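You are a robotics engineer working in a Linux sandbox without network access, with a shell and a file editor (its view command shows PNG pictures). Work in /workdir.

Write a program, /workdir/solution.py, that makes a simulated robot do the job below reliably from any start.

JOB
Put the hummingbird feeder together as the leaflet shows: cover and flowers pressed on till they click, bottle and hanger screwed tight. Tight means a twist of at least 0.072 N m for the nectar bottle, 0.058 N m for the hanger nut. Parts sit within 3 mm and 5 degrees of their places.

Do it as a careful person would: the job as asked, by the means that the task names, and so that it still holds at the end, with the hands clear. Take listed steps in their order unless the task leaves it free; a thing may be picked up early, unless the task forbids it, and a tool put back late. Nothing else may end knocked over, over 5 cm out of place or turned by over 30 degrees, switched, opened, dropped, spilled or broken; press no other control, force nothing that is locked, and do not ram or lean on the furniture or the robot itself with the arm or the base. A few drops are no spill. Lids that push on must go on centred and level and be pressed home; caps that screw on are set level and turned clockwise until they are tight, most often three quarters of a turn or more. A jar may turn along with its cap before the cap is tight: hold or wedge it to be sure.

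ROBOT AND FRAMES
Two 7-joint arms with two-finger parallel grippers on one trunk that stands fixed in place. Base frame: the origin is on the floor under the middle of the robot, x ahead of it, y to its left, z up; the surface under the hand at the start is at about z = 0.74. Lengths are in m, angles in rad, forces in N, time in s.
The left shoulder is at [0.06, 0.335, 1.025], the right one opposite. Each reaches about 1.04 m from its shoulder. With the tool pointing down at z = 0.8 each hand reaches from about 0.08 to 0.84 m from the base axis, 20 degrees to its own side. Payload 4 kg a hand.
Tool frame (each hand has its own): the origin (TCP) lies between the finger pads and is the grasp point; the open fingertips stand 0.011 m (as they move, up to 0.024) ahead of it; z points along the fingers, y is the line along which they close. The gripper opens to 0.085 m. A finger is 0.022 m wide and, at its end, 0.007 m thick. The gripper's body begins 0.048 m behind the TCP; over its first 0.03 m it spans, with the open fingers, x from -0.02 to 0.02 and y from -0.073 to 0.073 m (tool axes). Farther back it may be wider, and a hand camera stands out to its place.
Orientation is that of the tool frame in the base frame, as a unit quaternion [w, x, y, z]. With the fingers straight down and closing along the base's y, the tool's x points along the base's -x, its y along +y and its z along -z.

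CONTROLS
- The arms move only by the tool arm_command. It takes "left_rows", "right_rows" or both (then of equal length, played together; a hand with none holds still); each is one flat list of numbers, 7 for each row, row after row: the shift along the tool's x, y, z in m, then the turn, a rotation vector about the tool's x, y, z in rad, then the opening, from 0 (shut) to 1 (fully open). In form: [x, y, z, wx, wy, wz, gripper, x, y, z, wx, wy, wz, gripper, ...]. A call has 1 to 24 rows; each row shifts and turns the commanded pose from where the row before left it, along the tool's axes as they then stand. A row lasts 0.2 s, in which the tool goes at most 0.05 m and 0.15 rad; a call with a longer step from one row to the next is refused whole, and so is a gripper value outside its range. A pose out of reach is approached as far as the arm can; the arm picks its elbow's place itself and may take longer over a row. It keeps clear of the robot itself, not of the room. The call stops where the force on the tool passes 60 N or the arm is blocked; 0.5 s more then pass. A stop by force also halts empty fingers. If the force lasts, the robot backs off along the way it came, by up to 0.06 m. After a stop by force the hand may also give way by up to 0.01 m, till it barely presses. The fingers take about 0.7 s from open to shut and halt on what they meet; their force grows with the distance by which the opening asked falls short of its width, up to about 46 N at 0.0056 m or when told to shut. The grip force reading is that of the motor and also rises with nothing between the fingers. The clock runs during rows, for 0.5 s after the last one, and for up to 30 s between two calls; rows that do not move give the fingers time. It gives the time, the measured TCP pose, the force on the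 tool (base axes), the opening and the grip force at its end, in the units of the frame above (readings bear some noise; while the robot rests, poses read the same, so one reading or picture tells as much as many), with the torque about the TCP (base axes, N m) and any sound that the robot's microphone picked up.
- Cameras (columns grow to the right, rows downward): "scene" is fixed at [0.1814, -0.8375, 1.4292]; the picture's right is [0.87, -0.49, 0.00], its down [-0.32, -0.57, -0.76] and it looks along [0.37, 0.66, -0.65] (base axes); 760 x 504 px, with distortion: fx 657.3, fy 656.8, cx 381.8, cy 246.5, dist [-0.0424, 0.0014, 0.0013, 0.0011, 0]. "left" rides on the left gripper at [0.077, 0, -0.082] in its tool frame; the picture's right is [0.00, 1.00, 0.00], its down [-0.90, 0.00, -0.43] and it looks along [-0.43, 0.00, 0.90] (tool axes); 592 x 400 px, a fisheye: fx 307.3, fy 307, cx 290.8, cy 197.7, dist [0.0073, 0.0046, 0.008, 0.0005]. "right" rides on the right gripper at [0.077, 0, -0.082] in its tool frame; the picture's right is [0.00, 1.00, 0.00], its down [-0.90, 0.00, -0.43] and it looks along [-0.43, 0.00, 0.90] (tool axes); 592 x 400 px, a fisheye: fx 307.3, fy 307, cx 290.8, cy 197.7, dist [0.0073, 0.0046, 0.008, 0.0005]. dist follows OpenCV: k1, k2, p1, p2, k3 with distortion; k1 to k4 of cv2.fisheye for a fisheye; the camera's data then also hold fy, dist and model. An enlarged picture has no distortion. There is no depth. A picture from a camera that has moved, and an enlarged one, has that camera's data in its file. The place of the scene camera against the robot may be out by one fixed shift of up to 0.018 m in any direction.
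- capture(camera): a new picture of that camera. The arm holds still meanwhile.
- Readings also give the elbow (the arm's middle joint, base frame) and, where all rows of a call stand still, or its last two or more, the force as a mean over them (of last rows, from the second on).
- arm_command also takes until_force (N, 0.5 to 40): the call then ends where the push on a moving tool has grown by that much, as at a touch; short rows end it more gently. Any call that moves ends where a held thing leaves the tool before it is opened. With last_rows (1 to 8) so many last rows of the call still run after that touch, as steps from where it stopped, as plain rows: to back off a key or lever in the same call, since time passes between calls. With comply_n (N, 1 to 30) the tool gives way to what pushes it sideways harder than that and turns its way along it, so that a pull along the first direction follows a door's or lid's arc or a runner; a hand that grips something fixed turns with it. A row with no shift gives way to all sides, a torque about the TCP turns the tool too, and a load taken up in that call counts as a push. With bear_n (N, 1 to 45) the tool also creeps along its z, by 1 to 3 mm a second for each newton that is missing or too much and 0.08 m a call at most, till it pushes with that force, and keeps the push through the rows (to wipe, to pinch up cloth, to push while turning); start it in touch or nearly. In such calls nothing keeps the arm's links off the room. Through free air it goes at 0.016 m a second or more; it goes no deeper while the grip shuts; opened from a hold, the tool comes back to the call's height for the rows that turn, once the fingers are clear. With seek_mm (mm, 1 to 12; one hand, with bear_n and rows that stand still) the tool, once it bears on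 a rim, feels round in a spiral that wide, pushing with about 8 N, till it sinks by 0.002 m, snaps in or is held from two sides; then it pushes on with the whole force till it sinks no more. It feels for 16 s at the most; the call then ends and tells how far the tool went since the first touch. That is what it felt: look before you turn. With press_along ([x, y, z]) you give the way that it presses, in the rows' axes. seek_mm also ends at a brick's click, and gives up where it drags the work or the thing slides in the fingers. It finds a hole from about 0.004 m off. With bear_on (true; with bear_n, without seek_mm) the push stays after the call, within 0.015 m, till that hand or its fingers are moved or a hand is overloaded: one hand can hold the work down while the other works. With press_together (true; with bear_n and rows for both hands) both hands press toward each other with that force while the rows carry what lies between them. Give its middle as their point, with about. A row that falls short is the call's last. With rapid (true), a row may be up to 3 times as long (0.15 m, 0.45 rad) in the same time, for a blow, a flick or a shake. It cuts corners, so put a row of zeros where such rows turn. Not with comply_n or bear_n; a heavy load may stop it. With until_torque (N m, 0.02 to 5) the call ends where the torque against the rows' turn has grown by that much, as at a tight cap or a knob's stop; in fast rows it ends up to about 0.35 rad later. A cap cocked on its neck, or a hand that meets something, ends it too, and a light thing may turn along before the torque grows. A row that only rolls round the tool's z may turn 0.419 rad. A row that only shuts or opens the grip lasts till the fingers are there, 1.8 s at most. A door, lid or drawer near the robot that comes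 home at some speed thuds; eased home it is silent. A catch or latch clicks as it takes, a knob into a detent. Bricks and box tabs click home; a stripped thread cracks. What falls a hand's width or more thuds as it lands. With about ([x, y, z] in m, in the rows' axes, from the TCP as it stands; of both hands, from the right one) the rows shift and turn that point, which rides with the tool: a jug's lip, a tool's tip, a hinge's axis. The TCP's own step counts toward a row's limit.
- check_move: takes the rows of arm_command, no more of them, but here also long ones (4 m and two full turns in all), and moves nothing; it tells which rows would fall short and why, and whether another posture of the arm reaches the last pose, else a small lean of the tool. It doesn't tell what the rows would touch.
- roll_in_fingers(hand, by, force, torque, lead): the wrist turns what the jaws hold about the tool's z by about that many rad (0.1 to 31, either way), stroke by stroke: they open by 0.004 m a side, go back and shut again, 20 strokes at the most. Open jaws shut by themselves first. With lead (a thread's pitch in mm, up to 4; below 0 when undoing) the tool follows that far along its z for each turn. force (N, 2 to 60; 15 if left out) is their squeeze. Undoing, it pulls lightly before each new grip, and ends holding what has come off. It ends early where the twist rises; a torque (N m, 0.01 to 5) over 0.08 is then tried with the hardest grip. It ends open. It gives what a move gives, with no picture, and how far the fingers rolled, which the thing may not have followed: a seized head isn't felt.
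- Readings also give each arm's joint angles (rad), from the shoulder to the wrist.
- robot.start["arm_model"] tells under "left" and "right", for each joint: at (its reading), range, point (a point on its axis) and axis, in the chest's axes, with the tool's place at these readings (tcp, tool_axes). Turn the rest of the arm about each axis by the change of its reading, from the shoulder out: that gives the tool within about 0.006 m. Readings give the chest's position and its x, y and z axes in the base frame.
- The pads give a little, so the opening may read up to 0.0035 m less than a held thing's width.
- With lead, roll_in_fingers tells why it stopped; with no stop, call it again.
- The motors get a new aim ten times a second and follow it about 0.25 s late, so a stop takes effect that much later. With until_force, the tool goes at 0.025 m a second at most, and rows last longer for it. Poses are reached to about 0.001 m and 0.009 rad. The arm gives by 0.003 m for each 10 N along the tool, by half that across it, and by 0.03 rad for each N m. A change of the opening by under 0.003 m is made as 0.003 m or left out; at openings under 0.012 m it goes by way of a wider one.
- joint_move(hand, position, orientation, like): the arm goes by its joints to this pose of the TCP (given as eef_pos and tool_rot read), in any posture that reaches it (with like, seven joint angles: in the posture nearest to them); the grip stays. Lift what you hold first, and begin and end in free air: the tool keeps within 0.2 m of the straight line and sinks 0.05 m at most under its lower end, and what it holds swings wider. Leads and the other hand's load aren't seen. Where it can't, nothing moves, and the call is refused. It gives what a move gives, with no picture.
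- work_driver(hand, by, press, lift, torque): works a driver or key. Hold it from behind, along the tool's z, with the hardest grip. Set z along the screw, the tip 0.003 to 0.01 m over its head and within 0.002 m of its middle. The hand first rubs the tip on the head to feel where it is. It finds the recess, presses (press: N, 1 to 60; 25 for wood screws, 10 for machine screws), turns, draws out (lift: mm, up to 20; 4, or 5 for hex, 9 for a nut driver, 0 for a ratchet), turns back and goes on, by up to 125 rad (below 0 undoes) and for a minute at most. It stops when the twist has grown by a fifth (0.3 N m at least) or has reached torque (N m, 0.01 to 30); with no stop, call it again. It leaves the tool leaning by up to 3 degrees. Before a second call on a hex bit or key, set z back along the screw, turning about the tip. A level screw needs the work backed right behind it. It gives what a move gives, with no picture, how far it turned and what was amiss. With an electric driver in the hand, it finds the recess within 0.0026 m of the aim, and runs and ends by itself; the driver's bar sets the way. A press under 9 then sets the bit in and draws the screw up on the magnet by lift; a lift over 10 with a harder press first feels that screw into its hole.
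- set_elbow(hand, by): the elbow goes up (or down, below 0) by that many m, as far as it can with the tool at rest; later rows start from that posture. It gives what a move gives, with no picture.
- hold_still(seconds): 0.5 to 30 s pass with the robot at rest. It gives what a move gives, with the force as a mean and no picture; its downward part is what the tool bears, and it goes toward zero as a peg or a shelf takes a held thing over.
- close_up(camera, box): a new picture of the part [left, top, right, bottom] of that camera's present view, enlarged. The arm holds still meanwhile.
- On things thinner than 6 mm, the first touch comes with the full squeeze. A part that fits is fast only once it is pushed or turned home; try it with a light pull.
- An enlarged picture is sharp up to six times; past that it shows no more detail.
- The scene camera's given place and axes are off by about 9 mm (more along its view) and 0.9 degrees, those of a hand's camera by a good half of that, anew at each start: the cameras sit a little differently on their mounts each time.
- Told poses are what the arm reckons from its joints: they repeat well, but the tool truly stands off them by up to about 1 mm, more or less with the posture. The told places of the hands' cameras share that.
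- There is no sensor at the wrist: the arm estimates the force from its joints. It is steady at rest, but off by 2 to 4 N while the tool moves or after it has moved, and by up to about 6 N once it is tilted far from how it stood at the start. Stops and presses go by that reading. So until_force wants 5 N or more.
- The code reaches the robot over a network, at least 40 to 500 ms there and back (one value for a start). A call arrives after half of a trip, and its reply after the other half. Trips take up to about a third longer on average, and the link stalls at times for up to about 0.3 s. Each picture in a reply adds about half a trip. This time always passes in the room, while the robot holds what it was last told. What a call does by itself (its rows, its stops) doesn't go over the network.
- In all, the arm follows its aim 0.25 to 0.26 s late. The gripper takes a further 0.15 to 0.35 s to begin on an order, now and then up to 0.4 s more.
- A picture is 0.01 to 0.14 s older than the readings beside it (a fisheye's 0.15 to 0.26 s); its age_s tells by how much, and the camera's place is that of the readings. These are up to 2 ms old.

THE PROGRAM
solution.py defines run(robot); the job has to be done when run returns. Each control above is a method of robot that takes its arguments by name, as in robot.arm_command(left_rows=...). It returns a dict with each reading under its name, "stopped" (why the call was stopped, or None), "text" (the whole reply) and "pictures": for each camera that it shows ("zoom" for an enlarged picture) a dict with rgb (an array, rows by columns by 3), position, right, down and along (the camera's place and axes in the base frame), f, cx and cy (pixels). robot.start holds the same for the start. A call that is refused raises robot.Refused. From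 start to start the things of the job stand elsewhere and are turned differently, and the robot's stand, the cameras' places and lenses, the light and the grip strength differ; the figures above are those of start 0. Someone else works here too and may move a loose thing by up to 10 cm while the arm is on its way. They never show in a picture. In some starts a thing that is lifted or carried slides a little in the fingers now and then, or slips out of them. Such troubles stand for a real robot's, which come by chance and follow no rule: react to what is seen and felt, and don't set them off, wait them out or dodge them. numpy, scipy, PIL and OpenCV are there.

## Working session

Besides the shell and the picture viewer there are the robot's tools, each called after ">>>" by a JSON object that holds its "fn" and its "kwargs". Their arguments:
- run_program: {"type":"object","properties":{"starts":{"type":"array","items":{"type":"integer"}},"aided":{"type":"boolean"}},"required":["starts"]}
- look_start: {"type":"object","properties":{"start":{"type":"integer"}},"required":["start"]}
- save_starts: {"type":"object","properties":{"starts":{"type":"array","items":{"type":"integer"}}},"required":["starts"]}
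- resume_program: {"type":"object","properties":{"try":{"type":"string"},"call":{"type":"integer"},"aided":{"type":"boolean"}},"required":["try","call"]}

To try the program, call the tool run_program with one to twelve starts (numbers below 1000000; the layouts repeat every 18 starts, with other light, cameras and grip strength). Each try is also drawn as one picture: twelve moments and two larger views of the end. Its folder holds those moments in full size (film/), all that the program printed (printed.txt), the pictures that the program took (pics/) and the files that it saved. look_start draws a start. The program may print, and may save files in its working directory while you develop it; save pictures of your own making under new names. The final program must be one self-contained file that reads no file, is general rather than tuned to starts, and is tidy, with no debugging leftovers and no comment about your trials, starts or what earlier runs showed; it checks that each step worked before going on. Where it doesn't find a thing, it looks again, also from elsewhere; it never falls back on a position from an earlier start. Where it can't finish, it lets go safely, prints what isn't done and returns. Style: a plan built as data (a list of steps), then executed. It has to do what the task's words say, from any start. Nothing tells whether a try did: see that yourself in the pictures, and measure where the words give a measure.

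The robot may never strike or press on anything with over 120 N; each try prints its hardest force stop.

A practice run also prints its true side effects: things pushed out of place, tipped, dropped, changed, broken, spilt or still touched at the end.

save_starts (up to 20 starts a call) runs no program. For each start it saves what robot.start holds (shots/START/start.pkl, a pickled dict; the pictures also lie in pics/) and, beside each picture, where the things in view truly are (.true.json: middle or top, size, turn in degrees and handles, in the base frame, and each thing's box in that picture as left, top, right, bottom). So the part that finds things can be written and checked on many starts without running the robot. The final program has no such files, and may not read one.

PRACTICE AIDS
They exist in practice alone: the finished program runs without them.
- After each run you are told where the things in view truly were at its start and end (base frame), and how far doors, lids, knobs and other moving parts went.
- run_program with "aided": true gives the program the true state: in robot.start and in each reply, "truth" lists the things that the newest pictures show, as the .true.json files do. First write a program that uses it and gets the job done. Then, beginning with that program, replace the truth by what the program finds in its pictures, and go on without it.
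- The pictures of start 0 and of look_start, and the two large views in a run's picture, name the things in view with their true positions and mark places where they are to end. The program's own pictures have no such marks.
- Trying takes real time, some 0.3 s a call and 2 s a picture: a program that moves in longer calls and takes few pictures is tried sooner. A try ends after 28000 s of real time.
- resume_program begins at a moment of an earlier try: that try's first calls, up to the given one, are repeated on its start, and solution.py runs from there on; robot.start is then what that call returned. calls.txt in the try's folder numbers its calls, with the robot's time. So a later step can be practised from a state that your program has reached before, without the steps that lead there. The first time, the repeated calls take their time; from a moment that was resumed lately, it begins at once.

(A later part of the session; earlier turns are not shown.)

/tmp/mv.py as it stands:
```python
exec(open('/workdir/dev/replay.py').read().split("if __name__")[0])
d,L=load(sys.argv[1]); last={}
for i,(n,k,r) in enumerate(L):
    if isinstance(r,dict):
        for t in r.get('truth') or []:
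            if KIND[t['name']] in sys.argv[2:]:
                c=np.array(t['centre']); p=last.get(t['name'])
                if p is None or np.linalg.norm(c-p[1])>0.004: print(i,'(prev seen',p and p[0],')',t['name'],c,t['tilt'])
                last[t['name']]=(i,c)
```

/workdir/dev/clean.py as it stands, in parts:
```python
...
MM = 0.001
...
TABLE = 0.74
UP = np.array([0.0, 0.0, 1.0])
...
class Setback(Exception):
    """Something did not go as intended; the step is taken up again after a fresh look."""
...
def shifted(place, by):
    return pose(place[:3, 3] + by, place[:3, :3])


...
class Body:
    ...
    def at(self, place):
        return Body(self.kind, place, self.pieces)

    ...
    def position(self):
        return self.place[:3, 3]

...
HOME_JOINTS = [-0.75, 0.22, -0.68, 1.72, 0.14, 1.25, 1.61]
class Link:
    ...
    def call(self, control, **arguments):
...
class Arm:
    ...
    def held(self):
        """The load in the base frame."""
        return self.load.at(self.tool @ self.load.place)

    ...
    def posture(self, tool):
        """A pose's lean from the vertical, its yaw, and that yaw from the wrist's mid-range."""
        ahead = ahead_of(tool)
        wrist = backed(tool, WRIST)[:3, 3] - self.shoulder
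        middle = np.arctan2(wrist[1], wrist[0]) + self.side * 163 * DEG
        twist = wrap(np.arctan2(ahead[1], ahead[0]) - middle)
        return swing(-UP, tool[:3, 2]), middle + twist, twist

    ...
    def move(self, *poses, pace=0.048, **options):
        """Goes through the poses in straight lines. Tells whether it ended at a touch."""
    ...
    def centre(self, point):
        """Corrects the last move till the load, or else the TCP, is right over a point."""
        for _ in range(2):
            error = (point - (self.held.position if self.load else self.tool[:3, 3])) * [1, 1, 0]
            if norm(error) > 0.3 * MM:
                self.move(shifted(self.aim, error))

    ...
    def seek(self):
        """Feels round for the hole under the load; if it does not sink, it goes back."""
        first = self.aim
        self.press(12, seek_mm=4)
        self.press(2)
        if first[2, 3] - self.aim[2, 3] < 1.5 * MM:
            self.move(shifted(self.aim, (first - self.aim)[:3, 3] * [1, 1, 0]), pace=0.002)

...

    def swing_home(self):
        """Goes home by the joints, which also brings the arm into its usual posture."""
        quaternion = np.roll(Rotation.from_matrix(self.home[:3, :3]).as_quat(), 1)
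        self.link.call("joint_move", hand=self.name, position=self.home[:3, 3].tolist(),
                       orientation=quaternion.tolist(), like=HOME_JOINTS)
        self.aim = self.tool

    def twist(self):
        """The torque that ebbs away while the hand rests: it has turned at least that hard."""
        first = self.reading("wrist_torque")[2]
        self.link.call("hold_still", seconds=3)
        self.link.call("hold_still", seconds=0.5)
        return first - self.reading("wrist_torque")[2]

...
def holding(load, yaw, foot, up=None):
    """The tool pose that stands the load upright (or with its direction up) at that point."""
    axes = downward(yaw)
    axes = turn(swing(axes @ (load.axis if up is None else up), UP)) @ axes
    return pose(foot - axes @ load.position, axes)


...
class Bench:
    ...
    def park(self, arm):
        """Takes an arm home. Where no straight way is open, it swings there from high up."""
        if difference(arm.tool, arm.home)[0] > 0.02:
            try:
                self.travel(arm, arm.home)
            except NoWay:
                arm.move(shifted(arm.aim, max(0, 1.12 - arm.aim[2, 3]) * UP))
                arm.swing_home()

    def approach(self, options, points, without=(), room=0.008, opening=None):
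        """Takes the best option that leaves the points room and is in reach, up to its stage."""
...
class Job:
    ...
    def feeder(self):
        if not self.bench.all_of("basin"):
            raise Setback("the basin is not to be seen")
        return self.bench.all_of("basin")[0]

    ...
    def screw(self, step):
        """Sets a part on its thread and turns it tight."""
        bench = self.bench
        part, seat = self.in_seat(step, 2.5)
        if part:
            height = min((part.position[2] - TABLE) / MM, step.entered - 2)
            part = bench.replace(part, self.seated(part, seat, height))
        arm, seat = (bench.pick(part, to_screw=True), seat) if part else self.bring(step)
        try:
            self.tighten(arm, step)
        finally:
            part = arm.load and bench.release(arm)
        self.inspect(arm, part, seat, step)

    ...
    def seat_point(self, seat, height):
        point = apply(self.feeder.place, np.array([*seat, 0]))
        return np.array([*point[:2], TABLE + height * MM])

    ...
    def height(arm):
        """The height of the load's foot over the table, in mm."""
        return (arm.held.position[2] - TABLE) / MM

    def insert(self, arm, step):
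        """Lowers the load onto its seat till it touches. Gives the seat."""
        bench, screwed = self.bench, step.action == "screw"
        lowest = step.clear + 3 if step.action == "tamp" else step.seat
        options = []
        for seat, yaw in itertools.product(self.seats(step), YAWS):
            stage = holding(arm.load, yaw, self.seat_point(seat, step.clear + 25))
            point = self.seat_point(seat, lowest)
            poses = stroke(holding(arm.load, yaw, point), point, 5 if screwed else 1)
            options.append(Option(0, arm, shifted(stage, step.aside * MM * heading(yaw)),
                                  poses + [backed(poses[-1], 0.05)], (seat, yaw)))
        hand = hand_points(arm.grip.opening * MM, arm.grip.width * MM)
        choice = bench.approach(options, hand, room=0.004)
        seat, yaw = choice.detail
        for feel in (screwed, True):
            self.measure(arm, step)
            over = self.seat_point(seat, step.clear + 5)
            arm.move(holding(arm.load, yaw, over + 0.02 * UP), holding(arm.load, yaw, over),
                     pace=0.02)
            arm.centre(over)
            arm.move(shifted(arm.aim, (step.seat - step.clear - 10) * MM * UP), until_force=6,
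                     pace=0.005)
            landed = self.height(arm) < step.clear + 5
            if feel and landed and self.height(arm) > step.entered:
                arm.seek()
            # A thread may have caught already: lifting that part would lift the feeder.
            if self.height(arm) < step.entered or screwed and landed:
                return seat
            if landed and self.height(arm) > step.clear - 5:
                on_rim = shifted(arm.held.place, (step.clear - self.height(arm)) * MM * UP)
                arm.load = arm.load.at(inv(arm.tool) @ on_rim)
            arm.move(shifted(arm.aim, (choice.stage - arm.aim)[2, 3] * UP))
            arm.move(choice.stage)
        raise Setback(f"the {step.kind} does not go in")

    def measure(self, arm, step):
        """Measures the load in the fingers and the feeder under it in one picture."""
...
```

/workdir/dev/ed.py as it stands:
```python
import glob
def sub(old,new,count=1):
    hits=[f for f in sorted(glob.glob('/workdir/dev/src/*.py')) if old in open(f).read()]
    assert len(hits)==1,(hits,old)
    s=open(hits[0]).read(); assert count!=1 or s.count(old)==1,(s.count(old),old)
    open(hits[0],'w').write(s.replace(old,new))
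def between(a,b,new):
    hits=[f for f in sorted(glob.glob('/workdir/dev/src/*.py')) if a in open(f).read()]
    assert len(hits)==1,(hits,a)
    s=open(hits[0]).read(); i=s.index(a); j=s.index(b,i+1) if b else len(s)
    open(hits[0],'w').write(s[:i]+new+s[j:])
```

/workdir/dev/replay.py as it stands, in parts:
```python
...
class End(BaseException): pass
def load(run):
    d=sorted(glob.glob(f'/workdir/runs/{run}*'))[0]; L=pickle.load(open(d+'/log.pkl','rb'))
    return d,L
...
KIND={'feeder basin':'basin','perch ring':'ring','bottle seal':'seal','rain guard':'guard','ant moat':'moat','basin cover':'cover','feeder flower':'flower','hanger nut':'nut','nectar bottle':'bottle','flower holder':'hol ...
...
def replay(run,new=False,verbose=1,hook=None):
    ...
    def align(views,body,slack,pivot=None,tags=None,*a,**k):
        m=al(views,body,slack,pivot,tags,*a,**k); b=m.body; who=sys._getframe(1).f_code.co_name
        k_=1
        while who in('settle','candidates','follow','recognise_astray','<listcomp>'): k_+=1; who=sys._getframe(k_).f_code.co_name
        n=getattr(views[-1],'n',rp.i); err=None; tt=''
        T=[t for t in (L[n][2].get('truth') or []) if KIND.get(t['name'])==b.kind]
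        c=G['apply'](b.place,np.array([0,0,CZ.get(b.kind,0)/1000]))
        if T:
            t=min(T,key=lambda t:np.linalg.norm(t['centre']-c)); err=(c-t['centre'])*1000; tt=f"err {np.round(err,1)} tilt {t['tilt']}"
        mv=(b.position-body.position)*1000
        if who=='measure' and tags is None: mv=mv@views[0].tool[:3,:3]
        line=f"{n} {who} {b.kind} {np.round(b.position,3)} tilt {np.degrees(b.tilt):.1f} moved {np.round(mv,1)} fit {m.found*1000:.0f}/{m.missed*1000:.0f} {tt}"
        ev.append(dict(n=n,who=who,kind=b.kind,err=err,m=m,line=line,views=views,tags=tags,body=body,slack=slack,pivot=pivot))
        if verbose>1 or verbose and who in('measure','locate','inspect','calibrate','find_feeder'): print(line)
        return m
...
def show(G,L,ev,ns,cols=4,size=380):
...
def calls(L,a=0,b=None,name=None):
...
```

>>> {"fn": "run_program", "kwargs": {"starts": [300,301,302,303,304,305,306,307], "aided": true}}

```text
start 300: the program ran to its end; ended at 991 s after 542 calls; force stops 0; side effects: none; picture: runs/045_start300/film.png
truly, at the start (base frame, m): feeder basin middle [0.54, -0.145, 0.754], turned 81.0 degrees; perch ring middle [0.587, 0.145, 0.747], turned 160.0 degrees; bottle seal middle [0.405, -0.001, 0.744], turned 131.0 degrees; rain guard middle [0.531, -0.602, 0.757], turned 83.0 degrees; ant moat middle [0.401, 0.092, 0.75], turned -159.0 degrees; basin cover middle [0.595, -0.323, 0.756], turned -92.0 degrees; feeder flower middle [0.678, -0.217, 0.751], turned 139.0 degrees; feeder flower middle [0.564, -0.463, 0.751], turned -124.0 degrees; feeder flower middle [0.338, -0.022, 0.751], turned -38.0 degrees; feeder flower middle [0.516, -0.484, 0.751], turned -79.0 degrees; feeder flower middle [0.369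, -0.117, 0.751], turned -83.0 degrees; feeder flower middle [0.467, -0.487, 0.751], turned 6.0 degrees; nectar bottle middle [0.395, 0.255, 0.769], turned -61.0 degrees; hanger nut middle [0.512, 0.305, 0.748], turned -62.0 degrees; flower holder middle [0.435, -0.345, 0.749], turned -90.0 degrees
truly, at the end (base frame, m): feeder basin middle [0.547, -0.142, 0.754], turned 113.0 degrees; perch ring middle [0.547, -0.143, 0.753], turned -159.0 degrees; bottle seal middle [0.547, -0.143, 0.776], turned 167.0 degrees; rain guard middle [0.547, -0.142, 0.899], turned 120.0 degrees; ant moat middle [0.547, -0.142, 0.926], turned -137.0 degrees; basin cover middle [0.547, -0.142, 0.777], turned -58.0 degrees; feeder flower middle [0.592, -0.14, 0.772], turned 169.0 degrees; feeder flower middle [0.571, -0.18, 0.772], turned -91.0 degrees; feeder flower middle [0.523, -0.104, 0.772], turned -33.0 degrees; feeder flower middle [0.526, -0.182, 0.772], turned 0.0 degrees; feeder flower middle [0.502, -0.143, 0.772], turned -47.0 degrees; feeder flower middle [0.568, -0.102, 0.772], turned 42.0 degrees; nectar bottle middle [0.547, -0.142, 0.862], turned 137.0 degrees; hanger nut middle [0.547, -0.142, 0.955], turned 105.0 degrees; flower holder middle [0.435, -0.345, 0.749], turned -90.0 degrees
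nut: the part slipped out of the fingers
nut: joint_move was refused: it found no way there; nothing moved
nut: joint_move was refused: it found no way there; nothing moved
The feeder is together.
calls 540 time 990.5

start 301: the program ran to its end; ended at 1031 s after 638 calls; force stops 0; side effects: none; picture: runs/045_start301/film.png
truly, at the start (base frame, m): feeder basin middle [0.581, -0.017, 0.754], turned -92.0 degrees; perch ring middle [0.699, 0.238, 0.747], turned -96.0 degrees; bottle seal middle [0.499, 0.326, 0.744], turned 4.0 degrees; rain guard middle [0.706, -0.352, 0.757], turned -106.0 degrees; ant moat middle [0.72, 0.0, 0.75], turned -104.0 degrees; basin cover middle [0.715, -0.19, 0.756], turned -77.0 degrees; feeder flower middle [0.806, -0.009, 0.751], turned 177.0 degrees; feeder flower middle [0.598, 0.101, 0.751], turned 57.0 degrees; feeder flower middle [0.548, 0.104, 0.751], turned -75.0 degrees; feeder flower middle [0.669, -0.474, 0.751], turned -26.0 degrees; feeder flower middle [0.586, -0.437, 0.751], turned 27.0 degrees; feeder flower middle [0.528, -0.375, 0.751], turned 78.0 degrees; nectar bottle middle [0.739, 0.428, 0.769], turned -36.0 degrees; hanger nut middle [0.71, 0.08, 0.748], turned -167.0 degrees; flower holder middle [0.535, -0.245, 0.749], turned -90.0 degrees
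truly, at the end (base frame, m): feeder basin middle [0.587, -0.011, 0.754], turned -63.0 degrees; perch ring middle [0.586, -0.011, 0.753], turned -62.0 degrees; bottle seal middle [0.588, -0.01, 0.776], turned 14.0 degrees; rain guard middle [0.587, -0.011, 0.899], turned -55.0 degrees; ant moat middle [0.587, -0.01, 0.926], turned -82.0 degrees; basin cover middle [0.587, -0.011, 0.777], turned -45.0 degrees; feeder flower middle [0.63, 0.001, 0.772], turned -151.0 degrees; feeder flower middle [0.555, 0.021, 0.772], turned 80.0 degrees; feeder flower middle [0.575, -0.054, 0.772], turned -64.0 degrees; feeder flower middle [0.599, 0.033, 0.772], turned -37.0 degrees; feeder flower middle [0.543, -0.022, 0.772], turned 85.0 degrees; feeder flower middle [0.618, -0.043, 0.772], turned 126.0 degrees; nectar bottle middle [0.587, -0.011, 0.862], turned 143.0 degrees; hanger nut middle [0.587, -0.011, 0.955], turned 90.0 degrees; flower holder middle [0.535, -0.245, 0.749], turned -90.0 degrees
ring: the fingers missed the ring
flower: the flower does not go in
The feeder is together.
calls 638 time 1030.5

start 302: the program ran to its end; ended at 914 s after 493 calls; force stops 0; side effects: none; picture: runs/045_start302/film.png
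truly, at the start (base frame, m): feeder basin middle [0.569, -0.101, 0.754], turned 85.0 degrees; perch ring middle [0.643, 0.109, 0.747], turned -19.0 degrees; bottle seal middle [0.678, -0.06, 0.744], turned 176.0 degrees; rain guard middle [0.53, -0.541, 0.757], turned -96.0 degrees; ant moat middle [0.442, -0.024, 0.75], turned -80.0 degrees; basin cover middle [0.708, -0.313, 0.756], turned 113.0 degrees; feeder flower middle [0.475, -0.233, 0.751], turned -83.0 degrees; feeder flower middle [0.469, 0.104, 0.751], turned -166.0 degrees; feeder flower middle [0.571, -0.288, 0.751], turned -119.0 degrees; feeder flower middle [0.53, -0.223, 0.751], turned 55.0 degrees; feeder flower middle [0.387, -0.283, 0.751], turned -59.0 degrees; feeder flower middle [0.384, -0.414, 0.751], turned 143.0 degrees; nectar bottle middle [0.515, 0.333, 0.769], turned 134.0 degrees; hanger nut middle [0.39, 0.087, 0.748], turned -85.0 degrees; flower holder middle [0.485, -0.345, 0.749], turned -90.0 degrees
truly, at the end (base frame, m): feeder basin middle [0.572, -0.107, 0.754], turned 118.0 degrees; perch ring middle [0.572, -0.106, 0.753], turned 31.0 degrees; bottle seal middle [0.573, -0.107, 0.776], turned -155.0 degrees; rain guard middle [0.572, -0.107, 0.899], turned -73.0 degrees; ant moat middle [0.572, -0.106, 0.926], turned -65.0 degrees; basin cover middle [0.572, -0.107, 0.777], turned 153.0 degrees; feeder flower middle [0.532, -0.086, 0.772], turned -30.0 degrees; feeder flower middle [0.534, -0.131, 0.772], turned -87.0 degrees; feeder flower middle [0.61, -0.082, 0.772], turned -85.0 degrees; feeder flower middle [0.612, -0.127, 0.772], turned 84.0 degrees; feeder flower middle [0.575, -0.152, 0.772], turned -11.0 degrees; feeder flower middle [0.569, -0.062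, 0.772], turned -128.0 degrees; nectar bottle middle [0.572, -0.107, 0.862], turned 143.0 degrees; hanger nut middle [0.572, -0.107, 0.955], turned 120.0 degrees; flower holder middle [0.485, -0.345, 0.749], turned -90.0 degrees
The feeder is together.
calls 493 time 913.5

start 303: the program ran to its end; ended at 867 s after 499 calls; force stops 0; side effects: none; picture: runs/045_start303/film.png
truly, at the start (base frame, m): feeder basin middle [0.533, 0.092, 0.754], turned 0.0 degrees; perch ring middle [0.653, 0.269, 0.747], turned -95.0 degrees; bottle seal middle [0.404, 0.206, 0.744], turned 24.0 degrees; rain guard middle [0.459, -0.362, 0.757], turned 18.0 degrees; ant moat middle [0.5, 0.234, 0.75], turned 86.0 degrees; basin cover middle [0.643, -0.102, 0.756], turned 41.0 degrees; feeder flower middle [0.387, 0.019, 0.751], turned -10.0 degrees; feeder flower middle [0.471, -0.019, 0.751], turned 110.0 degrees; feeder flower middle [0.398, -0.1, 0.751], turned 149.0 degrees; feeder flower middle [0.405, 0.142, 0.751], turned 127.0 degrees; feeder flower middle [0.598, -0.307, 0.751], turned 133.0 degrees; feeder flower middle [0.651, 0.026, 0.751], turned -98.0 degrees; nectar bottle middle [0.599, 0.558, 0.769], turned 76.0 degrees; hanger nut middle [0.733, 0.442, 0.748], turned 151.0 degrees; flower holder middle [0.485, -0.145, 0.749], turned -90.0 degrees
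truly, at the end (base frame, m): feeder basin middle [0.529, 0.085, 0.754], turned 33.0 degrees; perch ring middle [0.529, 0.085, 0.753], turned -48.0 degrees; bottle seal middle [0.528, 0.084, 0.776], turned 51.0 degrees; rain guard middle [0.529, 0.085, 0.899], turned 68.0 degrees; ant moat middle [0.529, 0.085, 0.926], turned 107.0 degrees; basin cover middle [0.529, 0.085, 0.777], turned 78.0 degrees; feeder flower middle [0.538, 0.129, 0.772], turned 27.0 degrees; feeder flower middle [0.563, 0.055, 0.772], turned 141.0 degrees; feeder flower middle [0.572, 0.099, 0.772], turned 156.0 degrees; feeder flower middle [0.52, 0.041, 0.772], turned 142.0 degrees; feeder flower middle [0.487, 0.071, 0.772], turned 172.0 degrees; feeder flower middle [0.496, 0.115, 0.772], turned -58.0 degrees; nectar bottle middle [0.529, 0.085, 0.862], turned 143.0 degrees; hanger nut middle [0.529, 0.085, 0.955], turned 105.0 degrees
The feeder is together.
calls 499 time 867.1

start 304: the program ran to its end; ended at 1149 s after 691 calls; force stops 0; side effects: none; picture: runs/045_start304/film.png
truly, at the start (base frame, m): feeder basin middle [0.515, -0.027, 0.754], turned -178.0 degrees; perch ring middle [0.601, 0.152, 0.747], turned -84.0 degrees; bottle seal middle [0.356, 0.125, 0.744], turned 59.0 degrees; rain guard middle [0.708, -0.515, 0.757], turned -98.0 degrees; ant moat middle [0.605, 0.345, 0.75], turned -16.0 degrees; basin cover middle [0.585, -0.339, 0.756], turned -96.0 degrees; feeder flower middle [0.474, -0.421, 0.751], turned -2.0 degrees; feeder flower middle [0.458, -0.503, 0.751], turned -164.0 degrees; feeder flower middle [0.355, -0.075, 0.751], turned -132.0 degrees; feeder flower middle [0.662, -0.145, 0.751], turned 41.0 degrees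; feeder flower middle [0.344, -0.136, 0.751], turned 170.0 degrees; feeder flower middle [0.549, -0.189, 0.751], turned -168.0 degrees; nectar bottle middle [0.47, 0.327, 0.769], turned 160.0 degrees; hanger nut middle [0.626, -0.018, 0.748], turned 37.0 degrees; flower holder middle [0.435, -0.295, 0.749], turned -90.0 degrees; leaflet middle [0.849, -0.075, 0.873], turned -97.0 degrees
truly, at the end (base frame, m): feeder basin middle [0.508, -0.027, 0.754], turned -174.0 degrees; perch ring middle [0.509, -0.027, 0.753], turned -73.0 degrees; bottle seal middle [0.508, -0.027, 0.776], turned 63.0 degrees; rain guard middle [0.508, -0.027, 0.899], turned -83.0 degrees; ant moat middle [0.78, 0.165, 0.762], turned 157.0 degrees; basin cover middle [0.508, -0.027, 0.777], turned -84.0 degrees; feeder flower middle [0.549, -0.046, 0.772], turned 58.0 degrees; feeder flower middle [0.467, -0.009, 0.772], turned -145.0 degrees; feeder flower middle [0.513, -0.072, 0.772], turned -129.0 degrees; feeder flower middle [0.545, -0.001, 0.772], turned 10.0 degrees; feeder flower middle [0.472, -0.053, 0.772], turned 173.0 degrees; feeder flower middle [0.504, 0.018, 0.772], turned -157.0 degrees; nectar bottle middle [0.508, -0.027, 0.862], turned 121.0 degrees; hanger nut middle [0.66, -0.062, 0.748], turned 16.0 degrees; flower holder middle [0.435, -0.295, 0.749], turned -90.0 degrees
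moat: the part slipped out of the fingers
moat: no free way within reach
moat: the moat is no longer where it was
moat: the part slipped out of the fingers
Not done: moat, nut
calls 691 time 1149.3

start 305: the program ran to its end; ended at 1212 s after 619 calls; force stops 0; side effects: none; picture: runs/045_start305/film.png
truly, at the start (base frame, m): feeder basin middle [0.444, -0.076, 0.754], turned 170.0 degrees; perch ring middle [0.597, 0.134, 0.747], turned -82.0 degrees; bottle seal middle [0.579, -0.046, 0.744], turned 31.0 degrees; rain guard middle [0.465, -0.501, 0.757], turned -58.0 degrees; ant moat middle [0.416, 0.181, 0.75], turned 92.0 degrees; basin cover middle [0.65, -0.196, 0.756], turned -78.0 degrees; feeder flower middle [0.694, -0.364, 0.751], turned 104.0 degrees; feeder flower middle [0.421, 0.029, 0.751], turned -5.0 degrees; feeder flower middle [0.391, -0.371, 0.751], turned 156.0 degrees; feeder flower middle [0.598, -0.435, 0.751], turned -80.0 degrees; feeder flower middle [0.627, -0.384, 0.751], turned -122.0 degrees; feeder flower middle [0.383, -0.181, 0.751], turned -84.0 degrees; nectar bottle middle [0.53, 0.333, 0.769], turned -160.0 degrees; hanger nut middle [0.449, 0.118, 0.748], turned -174.0 degrees; flower holder middle [0.485, -0.295, 0.749], turned -90.0 degrees; leaflet middle [0.9, -0.139, 0.873], turned -95.0 degrees
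truly, at the end (base frame, m): feeder basin middle [0.658, -0.182, 0.754], turned -162.0 degrees; perch ring middle [0.659, -0.182, 0.753], turned -51.0 degrees; bottle seal middle [0.657, -0.183, 0.776], turned 60.0 degrees; rain guard middle [0.658, -0.182, 0.899], turned -6.0 degrees; ant moat middle [0.658, -0.182, 0.926], turned 112.0 degrees; basin cover middle [0.658, -0.182, 0.777], turned -31.0 degrees; feeder flower middle [0.698, -0.16, 0.772], turned 137.0 degrees; feeder flower middle [0.62, -0.159, 0.772], turned 24.0 degrees; feeder flower middle [0.659, -0.137, 0.772], turned 151.0 degrees; feeder flower middle [0.697, -0.205, 0.772], turned -108.0 degrees; feeder flower middle [0.619, -0.204, 0.772], turned -105.0 degrees; feeder flower middle [0.658, -0.227, 0.772], turned -48.0 degrees; nectar bottle middle [0.658, -0.182, 0.862], turned 171.0 degrees; hanger nut middle [0.658, -0.182, 0.955], turned 90.0 degrees; flower holder middle [0.485, -0.295, 0.749], turned -90.0 degrees
bottle: the feeder is no longer where it was
The feeder is together.
calls 619 time 1212.2

start 306: the program ran to its end; ended at 760 s after 485 calls; force stops 0; side effects: none; picture: runs/045_start306/film.png
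truly, at the start (base frame, m): feeder basin middle [0.565, -0.093, 0.754], turned 106.0 degrees; perch ring middle [0.592, 0.154, 0.747], turned -82.0 degrees; bottle seal middle [0.348, 0.043, 0.744], turned 19.0 degrees; rain guard middle [0.555, -0.487, 0.757], turned 106.0 degrees; ant moat middle [0.36, 0.14, 0.75], turned -116.0 degrees; basin cover middle [0.59, -0.272, 0.756], turned -98.0 degrees; feeder flower middle [0.421, -0.021, 0.751], turned -92.0 degrees; feeder flower middle [0.332, -0.085, 0.751], turned -121.0 degrees; feeder flower middle [0.335, -0.404, 0.751], turned -162.0 degrees; feeder flower middle [0.443, -0.129, 0.751], turned 30.0 degrees; feeder flower middle [0.373, -0.132, 0.751], turned 9.0 degrees; feeder flower middle [0.45, -0.075, 0.751], turned -143.0 degrees; nectar bottle middle [0.389, 0.348, 0.769], turned 166.0 degrees; hanger nut middle [0.513, 0.368, 0.748], turned -44.0 degrees; flower holder middle [0.435, -0.295, 0.749], turned -90.0 degrees; leaflet middle [0.81, -0.142, 0.873], turned -88.0 degrees
truly, at the end (base frame, m): feeder basin middle [0.572, -0.103, 0.754], turned 140.0 degrees; perch ring middle [0.573, -0.103, 0.753], turned -38.0 degrees; bottle seal middle [0.573, -0.104, 0.776], turned 53.0 degrees; rain guard middle [0.572, -0.103, 0.899], turned 127.0 degrees; ant moat middle [0.572, -0.103, 0.926], turned -94.0 degrees; basin cover middle [0.572, -0.103, 0.777], turned -56.0 degrees; feeder flower middle [0.528, -0.106, 0.772], turned -87.0 degrees; feeder flower middle [0.592, -0.063, 0.772], turned -40.0 degrees; feeder flower middle [0.548, -0.066, 0.772], turned 170.0 degrees; feeder flower middle [0.617, -0.1, 0.772], turned 55.0 degrees; feeder flower middle [0.597, -0.141, 0.772],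 turned 27.0 degrees; feeder flower middle [0.552, -0.144, 0.772], turned -102.0 degrees; nectar bottle middle [0.572, -0.103, 0.862], turned 145.0 degrees; hanger nut middle [0.572, -0.103, 0.955], turned 120.0 degrees; flower holder middle [0.435, -0.295, 0.749], turned -90.0 degrees
The feeder is together.
calls 485 time 759.5

start 307: the program ran to its end; ended at 902 s after 494 calls; force stops 0; side effects: none; picture: runs/045_start307/film.png
truly, at the start (base frame, m): feeder basin middle [0.662, -0.068, 0.754], turned -105.0 degrees; perch ring middle [0.653, 0.132, 0.747], turned 87.0 degrees; bottle seal middle [0.428, -0.251, 0.744], turned -72.0 degrees; rain guard middle [0.562, -0.494, 0.757], turned -126.0 degrees; ant moat middle [0.523, 0.129, 0.75], turned -9.0 degrees; basin cover middle [0.773, -0.244, 0.756], turned -99.0 degrees; feeder flower middle [0.475, -0.095, 0.751], turned -127.0 degrees; feeder flower middle [0.657, -0.376, 0.751], turned 100.0 degrees; feeder flower middle [0.453, -0.361, 0.751], turned -45.0 degrees; feeder flower middle [0.801, -0.378, 0.751], turned -94.0 degrees; feeder flower middle [0.529, -0.022, 0.751], turned 105.0 degrees; feeder flower middle [0.473, -0.033, 0.751], turned 18.0 degrees; nectar bottle middle [0.894, 0.178, 0.769], turned 12.0 degrees; hanger nut middle [0.606, 0.259, 0.748], turned -94.0 degrees; flower holder middle [0.535, -0.295, 0.749], turned -90.0 degrees
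truly, at the end (base frame, m): feeder basin middle [0.63, -0.068, 0.754], turned -73.0 degrees; perch ring middle [0.63, -0.068, 0.753], turned 123.0 degrees; bottle seal middle [0.63, -0.069, 0.776], turned -23.0 degrees; rain guard middle [0.63, -0.068, 0.899], turned -89.0 degrees; ant moat middle [0.63, -0.068, 0.926], turned 20.0 degrees; basin cover middle [0.63, -0.068, 0.777], turned -75.0 degrees; feeder flower middle [0.598, -0.1, 0.772], turned -89.0 degrees; feeder flower middle [0.641, -0.112, 0.772], turned -174.0 degrees; feeder flower middle [0.618, -0.025, 0.772], turned -1.0 degrees; feeder flower middle [0.662, -0.036, 0.772], turned -74.0 degrees; feeder flower middle [0.587, -0.056, 0.772], turned 139.0 degrees; feeder flower middle [0.673, -0.08, 0.772], turned 39.0 degrees; nectar bottle middle [0.63, -0.068, 0.862], turned 147.0 degrees; hanger nut middle [0.63, -0.068, 0.955], turned 90.0 degrees; flower holder middle [0.535, -0.295, 0.749], turned -90.0 degrees
The feeder is together.
calls 494 time 902.1
```

```bash
cd /workdir; python /tmp/mv.py 045_start305 basin bottle; echo; python /tmp/mv.py 045_start304 moat; echo; python - <<'E'
exec(open('/workdir/dev/replay.py').read().split("if __name__")[0])
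d,L=load('045_start300')
i=[i for i,(n,k,r) in enumerate(L) if isinstance(r,str)]; calls(L,i[0]-9,i[-1]+6)
for j in (i[0]-1,):
    while isinstance(L[j][2],str) or 'left_joint angles' not in L[j][2]: j-=1
    print(L[j][2]['left_joint angles'],L[j][2]['right_joint angles'],L[j][2]['left_eef_pos'],L[j][2]['right_eef_pos'])
print([L[j][1]['hand'] for j in i])
E
```

```text
0 (prev seen None ) feeder basin [ 0.444 -0.076  0.754] 0
0 (prev seen None ) nectar bottle [0.53  0.333 0.769] 89
96 (prev seen 95 ) feeder basin [ 0.441 -0.079  0.778] 0
97 (prev seen 96 ) feeder basin [ 0.441 -0.079  0.754] 0
307 (prev seen 306 ) nectar bottle [ 0.621 -0.1    0.883] 1
321 (prev seen 320 ) nectar bottle [ 0.459 -0.121  0.899] 0
324 (prev seen 323 ) nectar bottle [ 0.436 -0.081  0.87 ] 0
328 (prev seen 327 ) feeder basin [ 0.434 -0.083  0.774] 0
328 (prev seen 327 ) nectar bottle [ 0.435 -0.083  0.89 ] 0
329 (prev seen 328 ) feeder basin [ 0.46  -0.12   0.773] 0
329 (prev seen 328 ) nectar bottle [ 0.46  -0.12   0.889] 0
334 (prev seen 333 ) feeder basin [ 0.659 -0.177  0.754] 0
334 (prev seen 333 ) nectar bottle [ 0.659 -0.177  0.87 ] 0

0 (prev seen None ) ant moat [0.605 0.345 0.75 ] 0
416 (prev seen 415 ) ant moat [0.554 0.29  0.762] 90
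527 (prev seen 526 ) ant moat [0.566 0.31  0.762] 90
528 (prev seen 527 ) ant moat [0.569 0.314 0.762] 90
637 (prev seen 636 ) ant moat [0.572 0.302 0.805] 16
638 (prev seen 637 ) ant moat [0.571 0.3   0.812] 0
639 (prev seen 638 ) ant moat [0.57  0.3   0.804] 0
640 (prev seen 639 ) ant moat [0.57 0.3  0.8 ] 0
641 (prev seen 640 ) ant moat [0.535 0.265 0.801] 0
685 (prev seen 642 ) ant moat [0.555 0.288 0.75 ] 180
687 (prev seen 686 ) ant moat [0.575 0.251 0.765] 103
688 (prev seen 687 ) ant moat [0.688 0.203 0.762] 90
689 (prev seen 688 ) ant moat [0.772 0.168 0.762] 90
690 (prev seen 689 ) ant moat [0.778 0.166 0.762] 90

410  l 2  502.8 299.9 826.5 F 1 0 0 w 35.2  
411  l 2 until_f=10 519.1 309.5 769.4 F 0 1 1 w 35.2  
412  l 1  519.2 309.4 769.8 F 0 1 1 w 20.7  
414  l 23  452.2 -5.3 788.5 F 1 1 0 w 0.0  the held thing left the tool; the commanded pose is now the 
415  r 1  380.1 -460.5 1059.2 F -1 1 0 w 70.5  
416  l 1  452.2 -5.3 788.6 F 2 1 0 w 12.0  
418  l 15  380.4 460.4 1060.4 F -1 1 -1 w 12.0  
419 joint_move REFUSED it found no way there; nothing moved
420  l 1  380.2 460.3 1060.1 F -1 1 0 w 23.9  
421  r 1  380.1 -460.5 1059.1 F 1 2 -1 w 82.5  
422 joint_move REFUSED it found no way there; nothing moved
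423  l 1  380.2 460.3 1060.1 F -1 1 0 w 35.9  
424  r 1  380.1 -460.5 1059.1 F 1 1 -1 w 85.1  
425 join l 0  380.0 460.4 1059.9 F 1 1 0 w 35.9  
426 join r 0  380.5 -459.8 1060.1 F -2 2 1 w 85.1  
[0.374, 0.103, 0.857, 1.737, 3.06, -1.335, -1.073] [-0.494, 0.103, -0.11, 1.709, 0.007, 1.333, 1.953] [0.3804, 0.4604, 1.0604] [0.3802, -0.4604, 1.0592]
['left', 'left']
```

```bash
cd /workdir; python - <<'E'
exec(open('/workdir/dev/replay.py').read().split("if __name__")[0])
d,L=load('045_start305'); calls(L,300,338,'bottle')
for i in (321,324,328,329): print(i,[(t['centre'],t['tilt']) for t in L[i][2].get('truth') or [] if KIND[t['name']] in('bottle','basin')])
E
cat > /tmp/r2.py <<'E'
exec(open('/workdir/dev/replay.py').read().split("if __name__")[0])
run,a,b=sys.argv[1],int(sys.argv[2]),int(sys.argv[3])
def hook(G,rp):
    f=G['Link'].call
    def g(self,c,**k):
        if rp.i>b: raise End('enough')
        return f(self,c,**k)
    G['Link'].call=g
    h=G['Job'].height
    def hh(arm):
        v=h(arm)
        if rp.i>=a: print(rp.i,'height',round(v,1))
        return v
    G['Job'].height=staticmethod(hh)
G,L,ev=replay(run,verbose=0,hook=hook)
for e in ev:
    if e['n']>=a and e['who'] in('measure','locate','inspect','calibrate','find_feeder'): print(e['line'])
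show(G,L,ev,[int(x) for x in sys.argv[4:]],3,420) if sys.argv[4:] else 0
E
python /tmp/r2.py 045_start305 300 332 307 321 331 | uniq
```

```text
301 close_up l  ([0.53, 0.333, 0.769], 89)
303  l 2  515.8 327.7 836.9 F -3 0 -2 w 74.0  
304  l 2 until_f=10 516.4 327.6 776.5 F -1 -1 1 w 74.0  
305  l 1  516.1 328.3 776.3 F -2 0 1 w 55.5  
307  l 24  616.9 -93.6 868.9 F 0 -3 -1 w 55.5  
309  r 14  622.0 -101.9 998.4 F 0 2 0 w 40.5  
311 close_up r  ([0.621, -0.1, 0.882], 1)
313  r 2  621.9 -102.3 998.7 F 0 0 0 w 40.5  
314  r 2 until_f=10 621.1 -101.3 938.3 F 1 2 1 w 40.5  
315  r 1  621.0 -101.0 938.6 F 1 1 1 w 24.5  
316  l 1  616.2 -93.1 868.3 F 1 -3 -1 w 74.5  
317  l 3  566.2 -6.5 868.6 F 1 -3 -1 w 74.5  
319  l 23  381.1 460.7 1057.7 F -1 -1 -1 w 74.5  
321  r 6  459.4 -121.4 955.0 F 1 0 0 w 24.5  
323 close_up r  ([0.459, -0.121, 0.898], 0)
324  r 5  436.5 -81.8 935.2 F 0 1 1 w 7.5  
325  r 1  435.5 -83.1 935.2 F 0 2 0 w 7.5  
326  r 1  435.6 -83.1 935.2 F 0 2 0 w 7.5  
327  r 5 until_f=6 435.6 -83.1 935.2 F 0 1 1 w 7.5 touch 
328  r 1  435.9 -83.5 955.4 F 0 0 -4 w 7.5  
329  r 1  459.6 -119.8 954.6 F -1 0 -4 w 7.5  
331 close_up r  ([0.46, -0.12, 0.889], 0)
332  l 1  381.3 460.5 1057.6 F -2 1 -1 w 85.3  
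334  r 9  659.6 -177.7 934.2 F -10 2 30 w 7.5  
335  r 14 until_f=5 661.4 -179.7 933.8 F -1 0 1 w 7.5 touch 
336  r 1  660.7 -181.9 933.8 F 0 1 0 w 40.8  
337  r 2  661.5 -181.9 983.5 F 0 1 -1 w 40.5  
321 [([0.437, -0.081, 0.754], 0), ([0.459, -0.121, 0.899], 0)]
324 [([0.436, -0.081, 0.754], 0), ([0.436, -0.081, 0.87], 0)]
328 [([0.434, -0.083, 0.774], 0), ([0.435, -0.083, 0.89], 0)]
329 [([0.46, -0.12, 0.773], 0), ([0.46, -0.12, 0.889], 0)]
327 height 57.7
>>> [331] bottle: the feeder is no longer where it was
enough
301 locate bottle [0.453 0.305 0.767] tilt 89.2 moved [ 0.6 -3.8 -0.4] fit 390/105 err [-0.  -0.4 -0.4] tilt 89
301 locate bottle [0.453 0.305 0.767] tilt 89.1 moved [ 0.7  0.4 -0.5] fit 403/91 err [ 0.  -0.3 -0.3] tilt 89
301 locate bottle [0.453 0.305 0.767] tilt 89.0 moved [ 0.7  0.3 -0.6] fit 402/97 err [ 0.  -0.4 -0.4] tilt 89
311 locate bottle [ 0.619 -0.099  0.801] tilt 1.1 moved [-1.1  1.7  0. ] fit 224/0 err [-0.9  0.1  1.3] tilt 1
311 locate bottle [ 0.619 -0.099  0.801] tilt 1.1 moved [-1.1  1.8  0. ] fit 223/-0 err [-0.9  0.1  1.3] tilt 1
323 measure bottle [ 0.458 -0.121  0.817] tilt 0.2 moved [ 0.4 -0.8  0.8] fit 166/21 err [-0.8 -0.4  0.6] tilt 0
323 measure bottle [ 0.459 -0.122  0.817] tilt 0.7 moved [-0.6 -0.6  0. ] fit 159/26 err [-0.8 -0.3  1.4] tilt 0
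323 measure basin [ 0.436 -0.082  0.74 ] tilt 0.0 moved [-0.7  0.3  0. ] fit 87/0 err [-1.1 -0.5  0.4] tilt 0
331 measure bottle [ 0.459 -0.121  0.808] tilt 0.7 moved [-0.8 -1.4  9.1] fit 130/17 err [-1.2  0.1  1.1] tilt 0
331 measure basin [ 0.435 -0.086  0.74 ] tilt 0.0 moved [-0.7 -4.8  0. ] fit 17/69 err [-24.9  33.7 -18.6] tilt 0Traceback (most recent call last):
  File "/tmp/r2.py", line 18, in <module>
    show(G,L,ev,[int(x) for x in sys.argv[4:]],3,420) if sys.argv[4:] else 0
    ~~~~^^^^^^^^^^^^^^^^^^^^^^^^^^^^^^^^^^^^^^^^^^^^^
  File "<string>", line 73, in show
IndexError: list index out of range
```

```bash
cd /workdir; python - <<'E'
exec(open('dev/ed.py').read())
between('''        for feel in (screwed, True):''','''        raise Setback(f"the {step.kind} does not go in")''','''        for feel in (screwed, True):
            self.measure(arm, step)
            over = self.seat_point(seat, step.clear + 5)
            arm.move(holding(arm.load, yaw, over + 0.02 * UP), holding(arm.load, yaw, over),
                     pace=0.02)
            arm.centre(over)
            arm.move(shifted(arm.aim, (step.seat - step.clear - 10) * MM * UP), until_force=6,
                     pace=0.005)
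            if feel and self.height(arm) > step.entered and bench.link.clicks < 1:
                arm.seek()
            if self.height(arm) < step.entered:
                return seat
            if screwed or bench.link.clicks > 0:
                # The part has slid in the fingers and may be fast: it would lift the feeder.
                self.correct_height(arm, step.entered - 3)
                return seat
            if abs(self.height(arm) - step.clear) < 5:
                self.correct_height(arm, step.clear)
            arm.move(shifted(arm.aim, (choice.stage - arm.aim)[2, 3] * UP))
            arm.move(choice.stage)
''')
sub('''    def insert(self, arm, step):''','''    def correct_height(self, arm, height):
        place = shifted(arm.held.place, (height - self.height(arm)) * MM * UP)
        arm.load = arm.load.at(inv(arm.tool) @ place)

    def insert(self, arm, step):''')
sub('(part.position[2] - TABLE) / MM, step.entered - 2)','(part.position[2] - TABLE) / MM, step.entered - 3)')
between('''    def swing_home(self):''','''    def twist(self):''','''    def swing_home(self):
        """Goes home by the joints, into the usual posture. Tells whether a way was found."""
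        quaternion = np.roll(Rotation.from_matrix(self.home[:3, :3]).as_quat(), 1)
        for _ in range(6):
            with suppress(Setback):
                self.link.call("joint_move", hand=self.name, position=self.home[:3, 3].tolist(),
                               orientation=quaternion.tolist(), like=HOME_JOINTS)
                self.aim = self.tool
                return True
        return False

''')
sub('''                arm.swing_home()

    def approach''','''                if not arm.swing_home():
                    raise

    def approach''')
E
python - <<'E'
exec(open('/workdir/dev/replay.py').read().split("if __name__")[0])
d,L=load('045_start301')
idx=[i for i,(n,k,r) in enumerate(L) if k.get('seek_mm')]; print(idx)
calls(L,idx[0]-18,idx[0]+8)
E
```

```text
[263, 538]
245  r 2 until_f=10 798.6 -13.5 778.2 F -2 1 2 w 35.7  
246  r 1  798.6 -13.7 778.3 F -2 0 2 w 23.7  
248  r 11  602.5 7.5 834.1 F -2 0 3 w 23.7  
250 close_up r 
251  r 3  604.2 8.6 813.8 F -2 0 2 w 23.7  
252  r 1  603.7 10.0 814.1 F -2 0 2 w 23.7  
253  r 1  603.3 8.4 814.0 F -2 0 2 w 23.7  
254  r 5 until_f=6 603.9 8.5 810.0 F -2 0 1 w 23.7 touch 
255  r 1  603.4 8.4 834.1 F -2 0 2 w 23.7  
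256  r 1  602.9 8.5 834.5 F -2 0 2 w 23.7  
258 close_up r 
259  r 3  603.3 9.7 814.5 F -1 -2 2 w 23.7  
260  r 1  605.3 8.8 814.9 F -1 -2 2 w 23.7  
261  r 1  603.0 9.3 814.4 F -1 -2 1 w 23.7  
262  r 5 until_f=6 603.6 9.7 809.8 F -2 -2 2 w 23.7 touch 
263  r 8 bear_n=12 seek_mm=4 604.4 9.8 809.6 F -1 -4 9 w 23.7  
264  r 8 bear_n=2 601.2 11.1 809.7 F 0 0 2 w 23.7  
265  r 2  603.4 9.6 809.7 F -1 0 1 w 23.7  
266  r 1  603.2 9.4 834.5 F 0 0 0 w 23.7  
267  r 1  603.5 8.2 834.7 F 0 0 0 w 23.7  
268  l 1  381.5 460.9 1059.3 F 1 1 0 w 46.8  
270  r 9  671.3 -185.3 803.3 F 0 0 1 w 23.7  
```

```bash
cd /workdir; python /tmp/r2.py 045_start301 236 268 250 258 | uniq; python - <<'E'
exec(open('/workdir/dev/replay.py').read().split("if __name__")[0])
d,L=load('045_start301')
for i in (250,254,262,263): print(i,[(t['centre'],t['tilt']) for t in L[i][2].get('truth') or [] if KIND[t['name']] in('flower','cover')])
calls(L,528,548)
E
```

```text
>>> [105] ring: the fingers missed the ring
254 height 32.1
262 height 31.5
265 height 31.4
>>> [267] flower: the flower does not go in
enough
236 inspect flower [ 0.552 -0.047  0.761] tilt 0.0 moved [0.3 0.4 0. ] fit 116/0 err [ 0.  -0.   0.2] tilt 0
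242 locate flower [ 0.807 -0.009  0.74 ] tilt 0.0 moved [ 0.2 -0.1 -0. ] fit 105/0 err [0.8 0.3 0.2] tilt 0
250 measure flower [0.611 0.012 0.798] tilt 1.0 moved [ 0.8  1.  -1.7] fit 75/3 err [ 0.4 -0.7  2. ] tilt 1
250 measure flower [0.61  0.012 0.796] tilt 2.7 moved [-0.8  1.1 -0.4] fit 75/4 err [-0.1 -1.1  0.1] tilt 1
250 measure basin [ 0.584 -0.021  0.74 ] tilt 0.1 moved [-0.1 -5.  -0. ] fit 36/14 err [-0.5 -4.7 -0.1] tilt 0
258 measure flower [0.61  0.012 0.797] tilt 3.4 moved [ 1.3  0.6 -1.4] fit 77/1 err [ 1.  -0.3  0.5] tilt 1
258 measure flower [0.61  0.012 0.796] tilt 4.2 moved [ 0.1  0.5 -0.2] fit 76/4 err [ 0.5 -0.6 -1. ] tilt 1
258 measure basin [ 0.584 -0.021  0.74 ] tilt 0.1 moved [0.7 0.1 0. ] fit 35/19 err [ 0.2 -5.6 -0.1] tilt 0
250 [([0.584, -0.016, 0.777], 0), ([0.611, 0.013, 0.807], 1), ([0.572, 0.028, 0.772], 0), ([0.552, -0.047, 0.772], 0), ([0.669, -0.474, 0.751], 0), ([0.586, -0.437, 0.751], 0), ([0.528, -0.375, 0.751], 0)]
254 [([0.584, -0.015, 0.777], 0), ([0.613, 0.014, 0.783], 3), ([0.573, 0.029, 0.772], 0), ([0.552, -0.047, 0.772], 0), ([0.669, -0.474, 0.751], 0), ([0.586, -0.437, 0.751], 0), ([0.528, -0.375, 0.751], 0)]
262 [([0.585, -0.014, 0.777], 0), ([0.613, 0.016, 0.784], 4), ([0.574, 0.029, 0.772], 0), ([0.553, -0.046, 0.772], 0), ([0.669, -0.474, 0.751], 0), ([0.586, -0.437, 0.751], 0), ([0.528, -0.375, 0.751], 0)]
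263 [([0.586, -0.013, 0.777], 0), ([0.614, 0.015, 0.783], 4), ([0.575, 0.031, 0.772], 0), ([0.553, -0.044, 0.772], 0), ([0.669, -0.474, 0.751], 0), ([0.586, -0.437, 0.751], 0), ([0.528, -0.375, 0.751], 0)]
528  r 1  585.5 -12.6 976.9 F -1 1 0 w 44.1  
529  r 8 until_f=6 584.9 -12.7 969.1 F -1 1 1 w 44.1 touch 
530  r 1  585.5 -12.3 996.7 F 0 0 -1 w 44.1  
531  r 1  557.4 -40.3 996.8 F 1 0 1 w 44.1  
533 close_up r 
534  r 3  585.9 -12.2 977.4 F -1 0 0 w 44.1  
535  r 1  585.8 -12.4 977.3 F -1 0 -1 w 44.1  
536  r 1  585.0 -13.8 977.6 F -1 1 -1 w 44.1  
537  r 8 until_f=6 585.5 -12.9 969.0 F -1 0 1 w 44.1 touch 
538  r 8 bear_n=12 seek_mm=4 584.6 -13.3 943.4 F -1 0 2 w 44.1  it sank and bears again, or is held from two sides; the com 
539  r 8 bear_n=2 584.5 -13.0 943.4 F 0 0 3 w 44.1  
540  r 1  584.6 -12.8 942.1 F 0 0 0 w 57.6  
541  r 2  577.5 -19.9 991.8 F -1 0 0 w 57.6  
543 close_up r 
545  r 14  381.5 -459.7 1059.8 F 1 1 1 w 57.6  
547  l 24  660.8 142.2 861.9 F 1 2 1 w 35.7  
```

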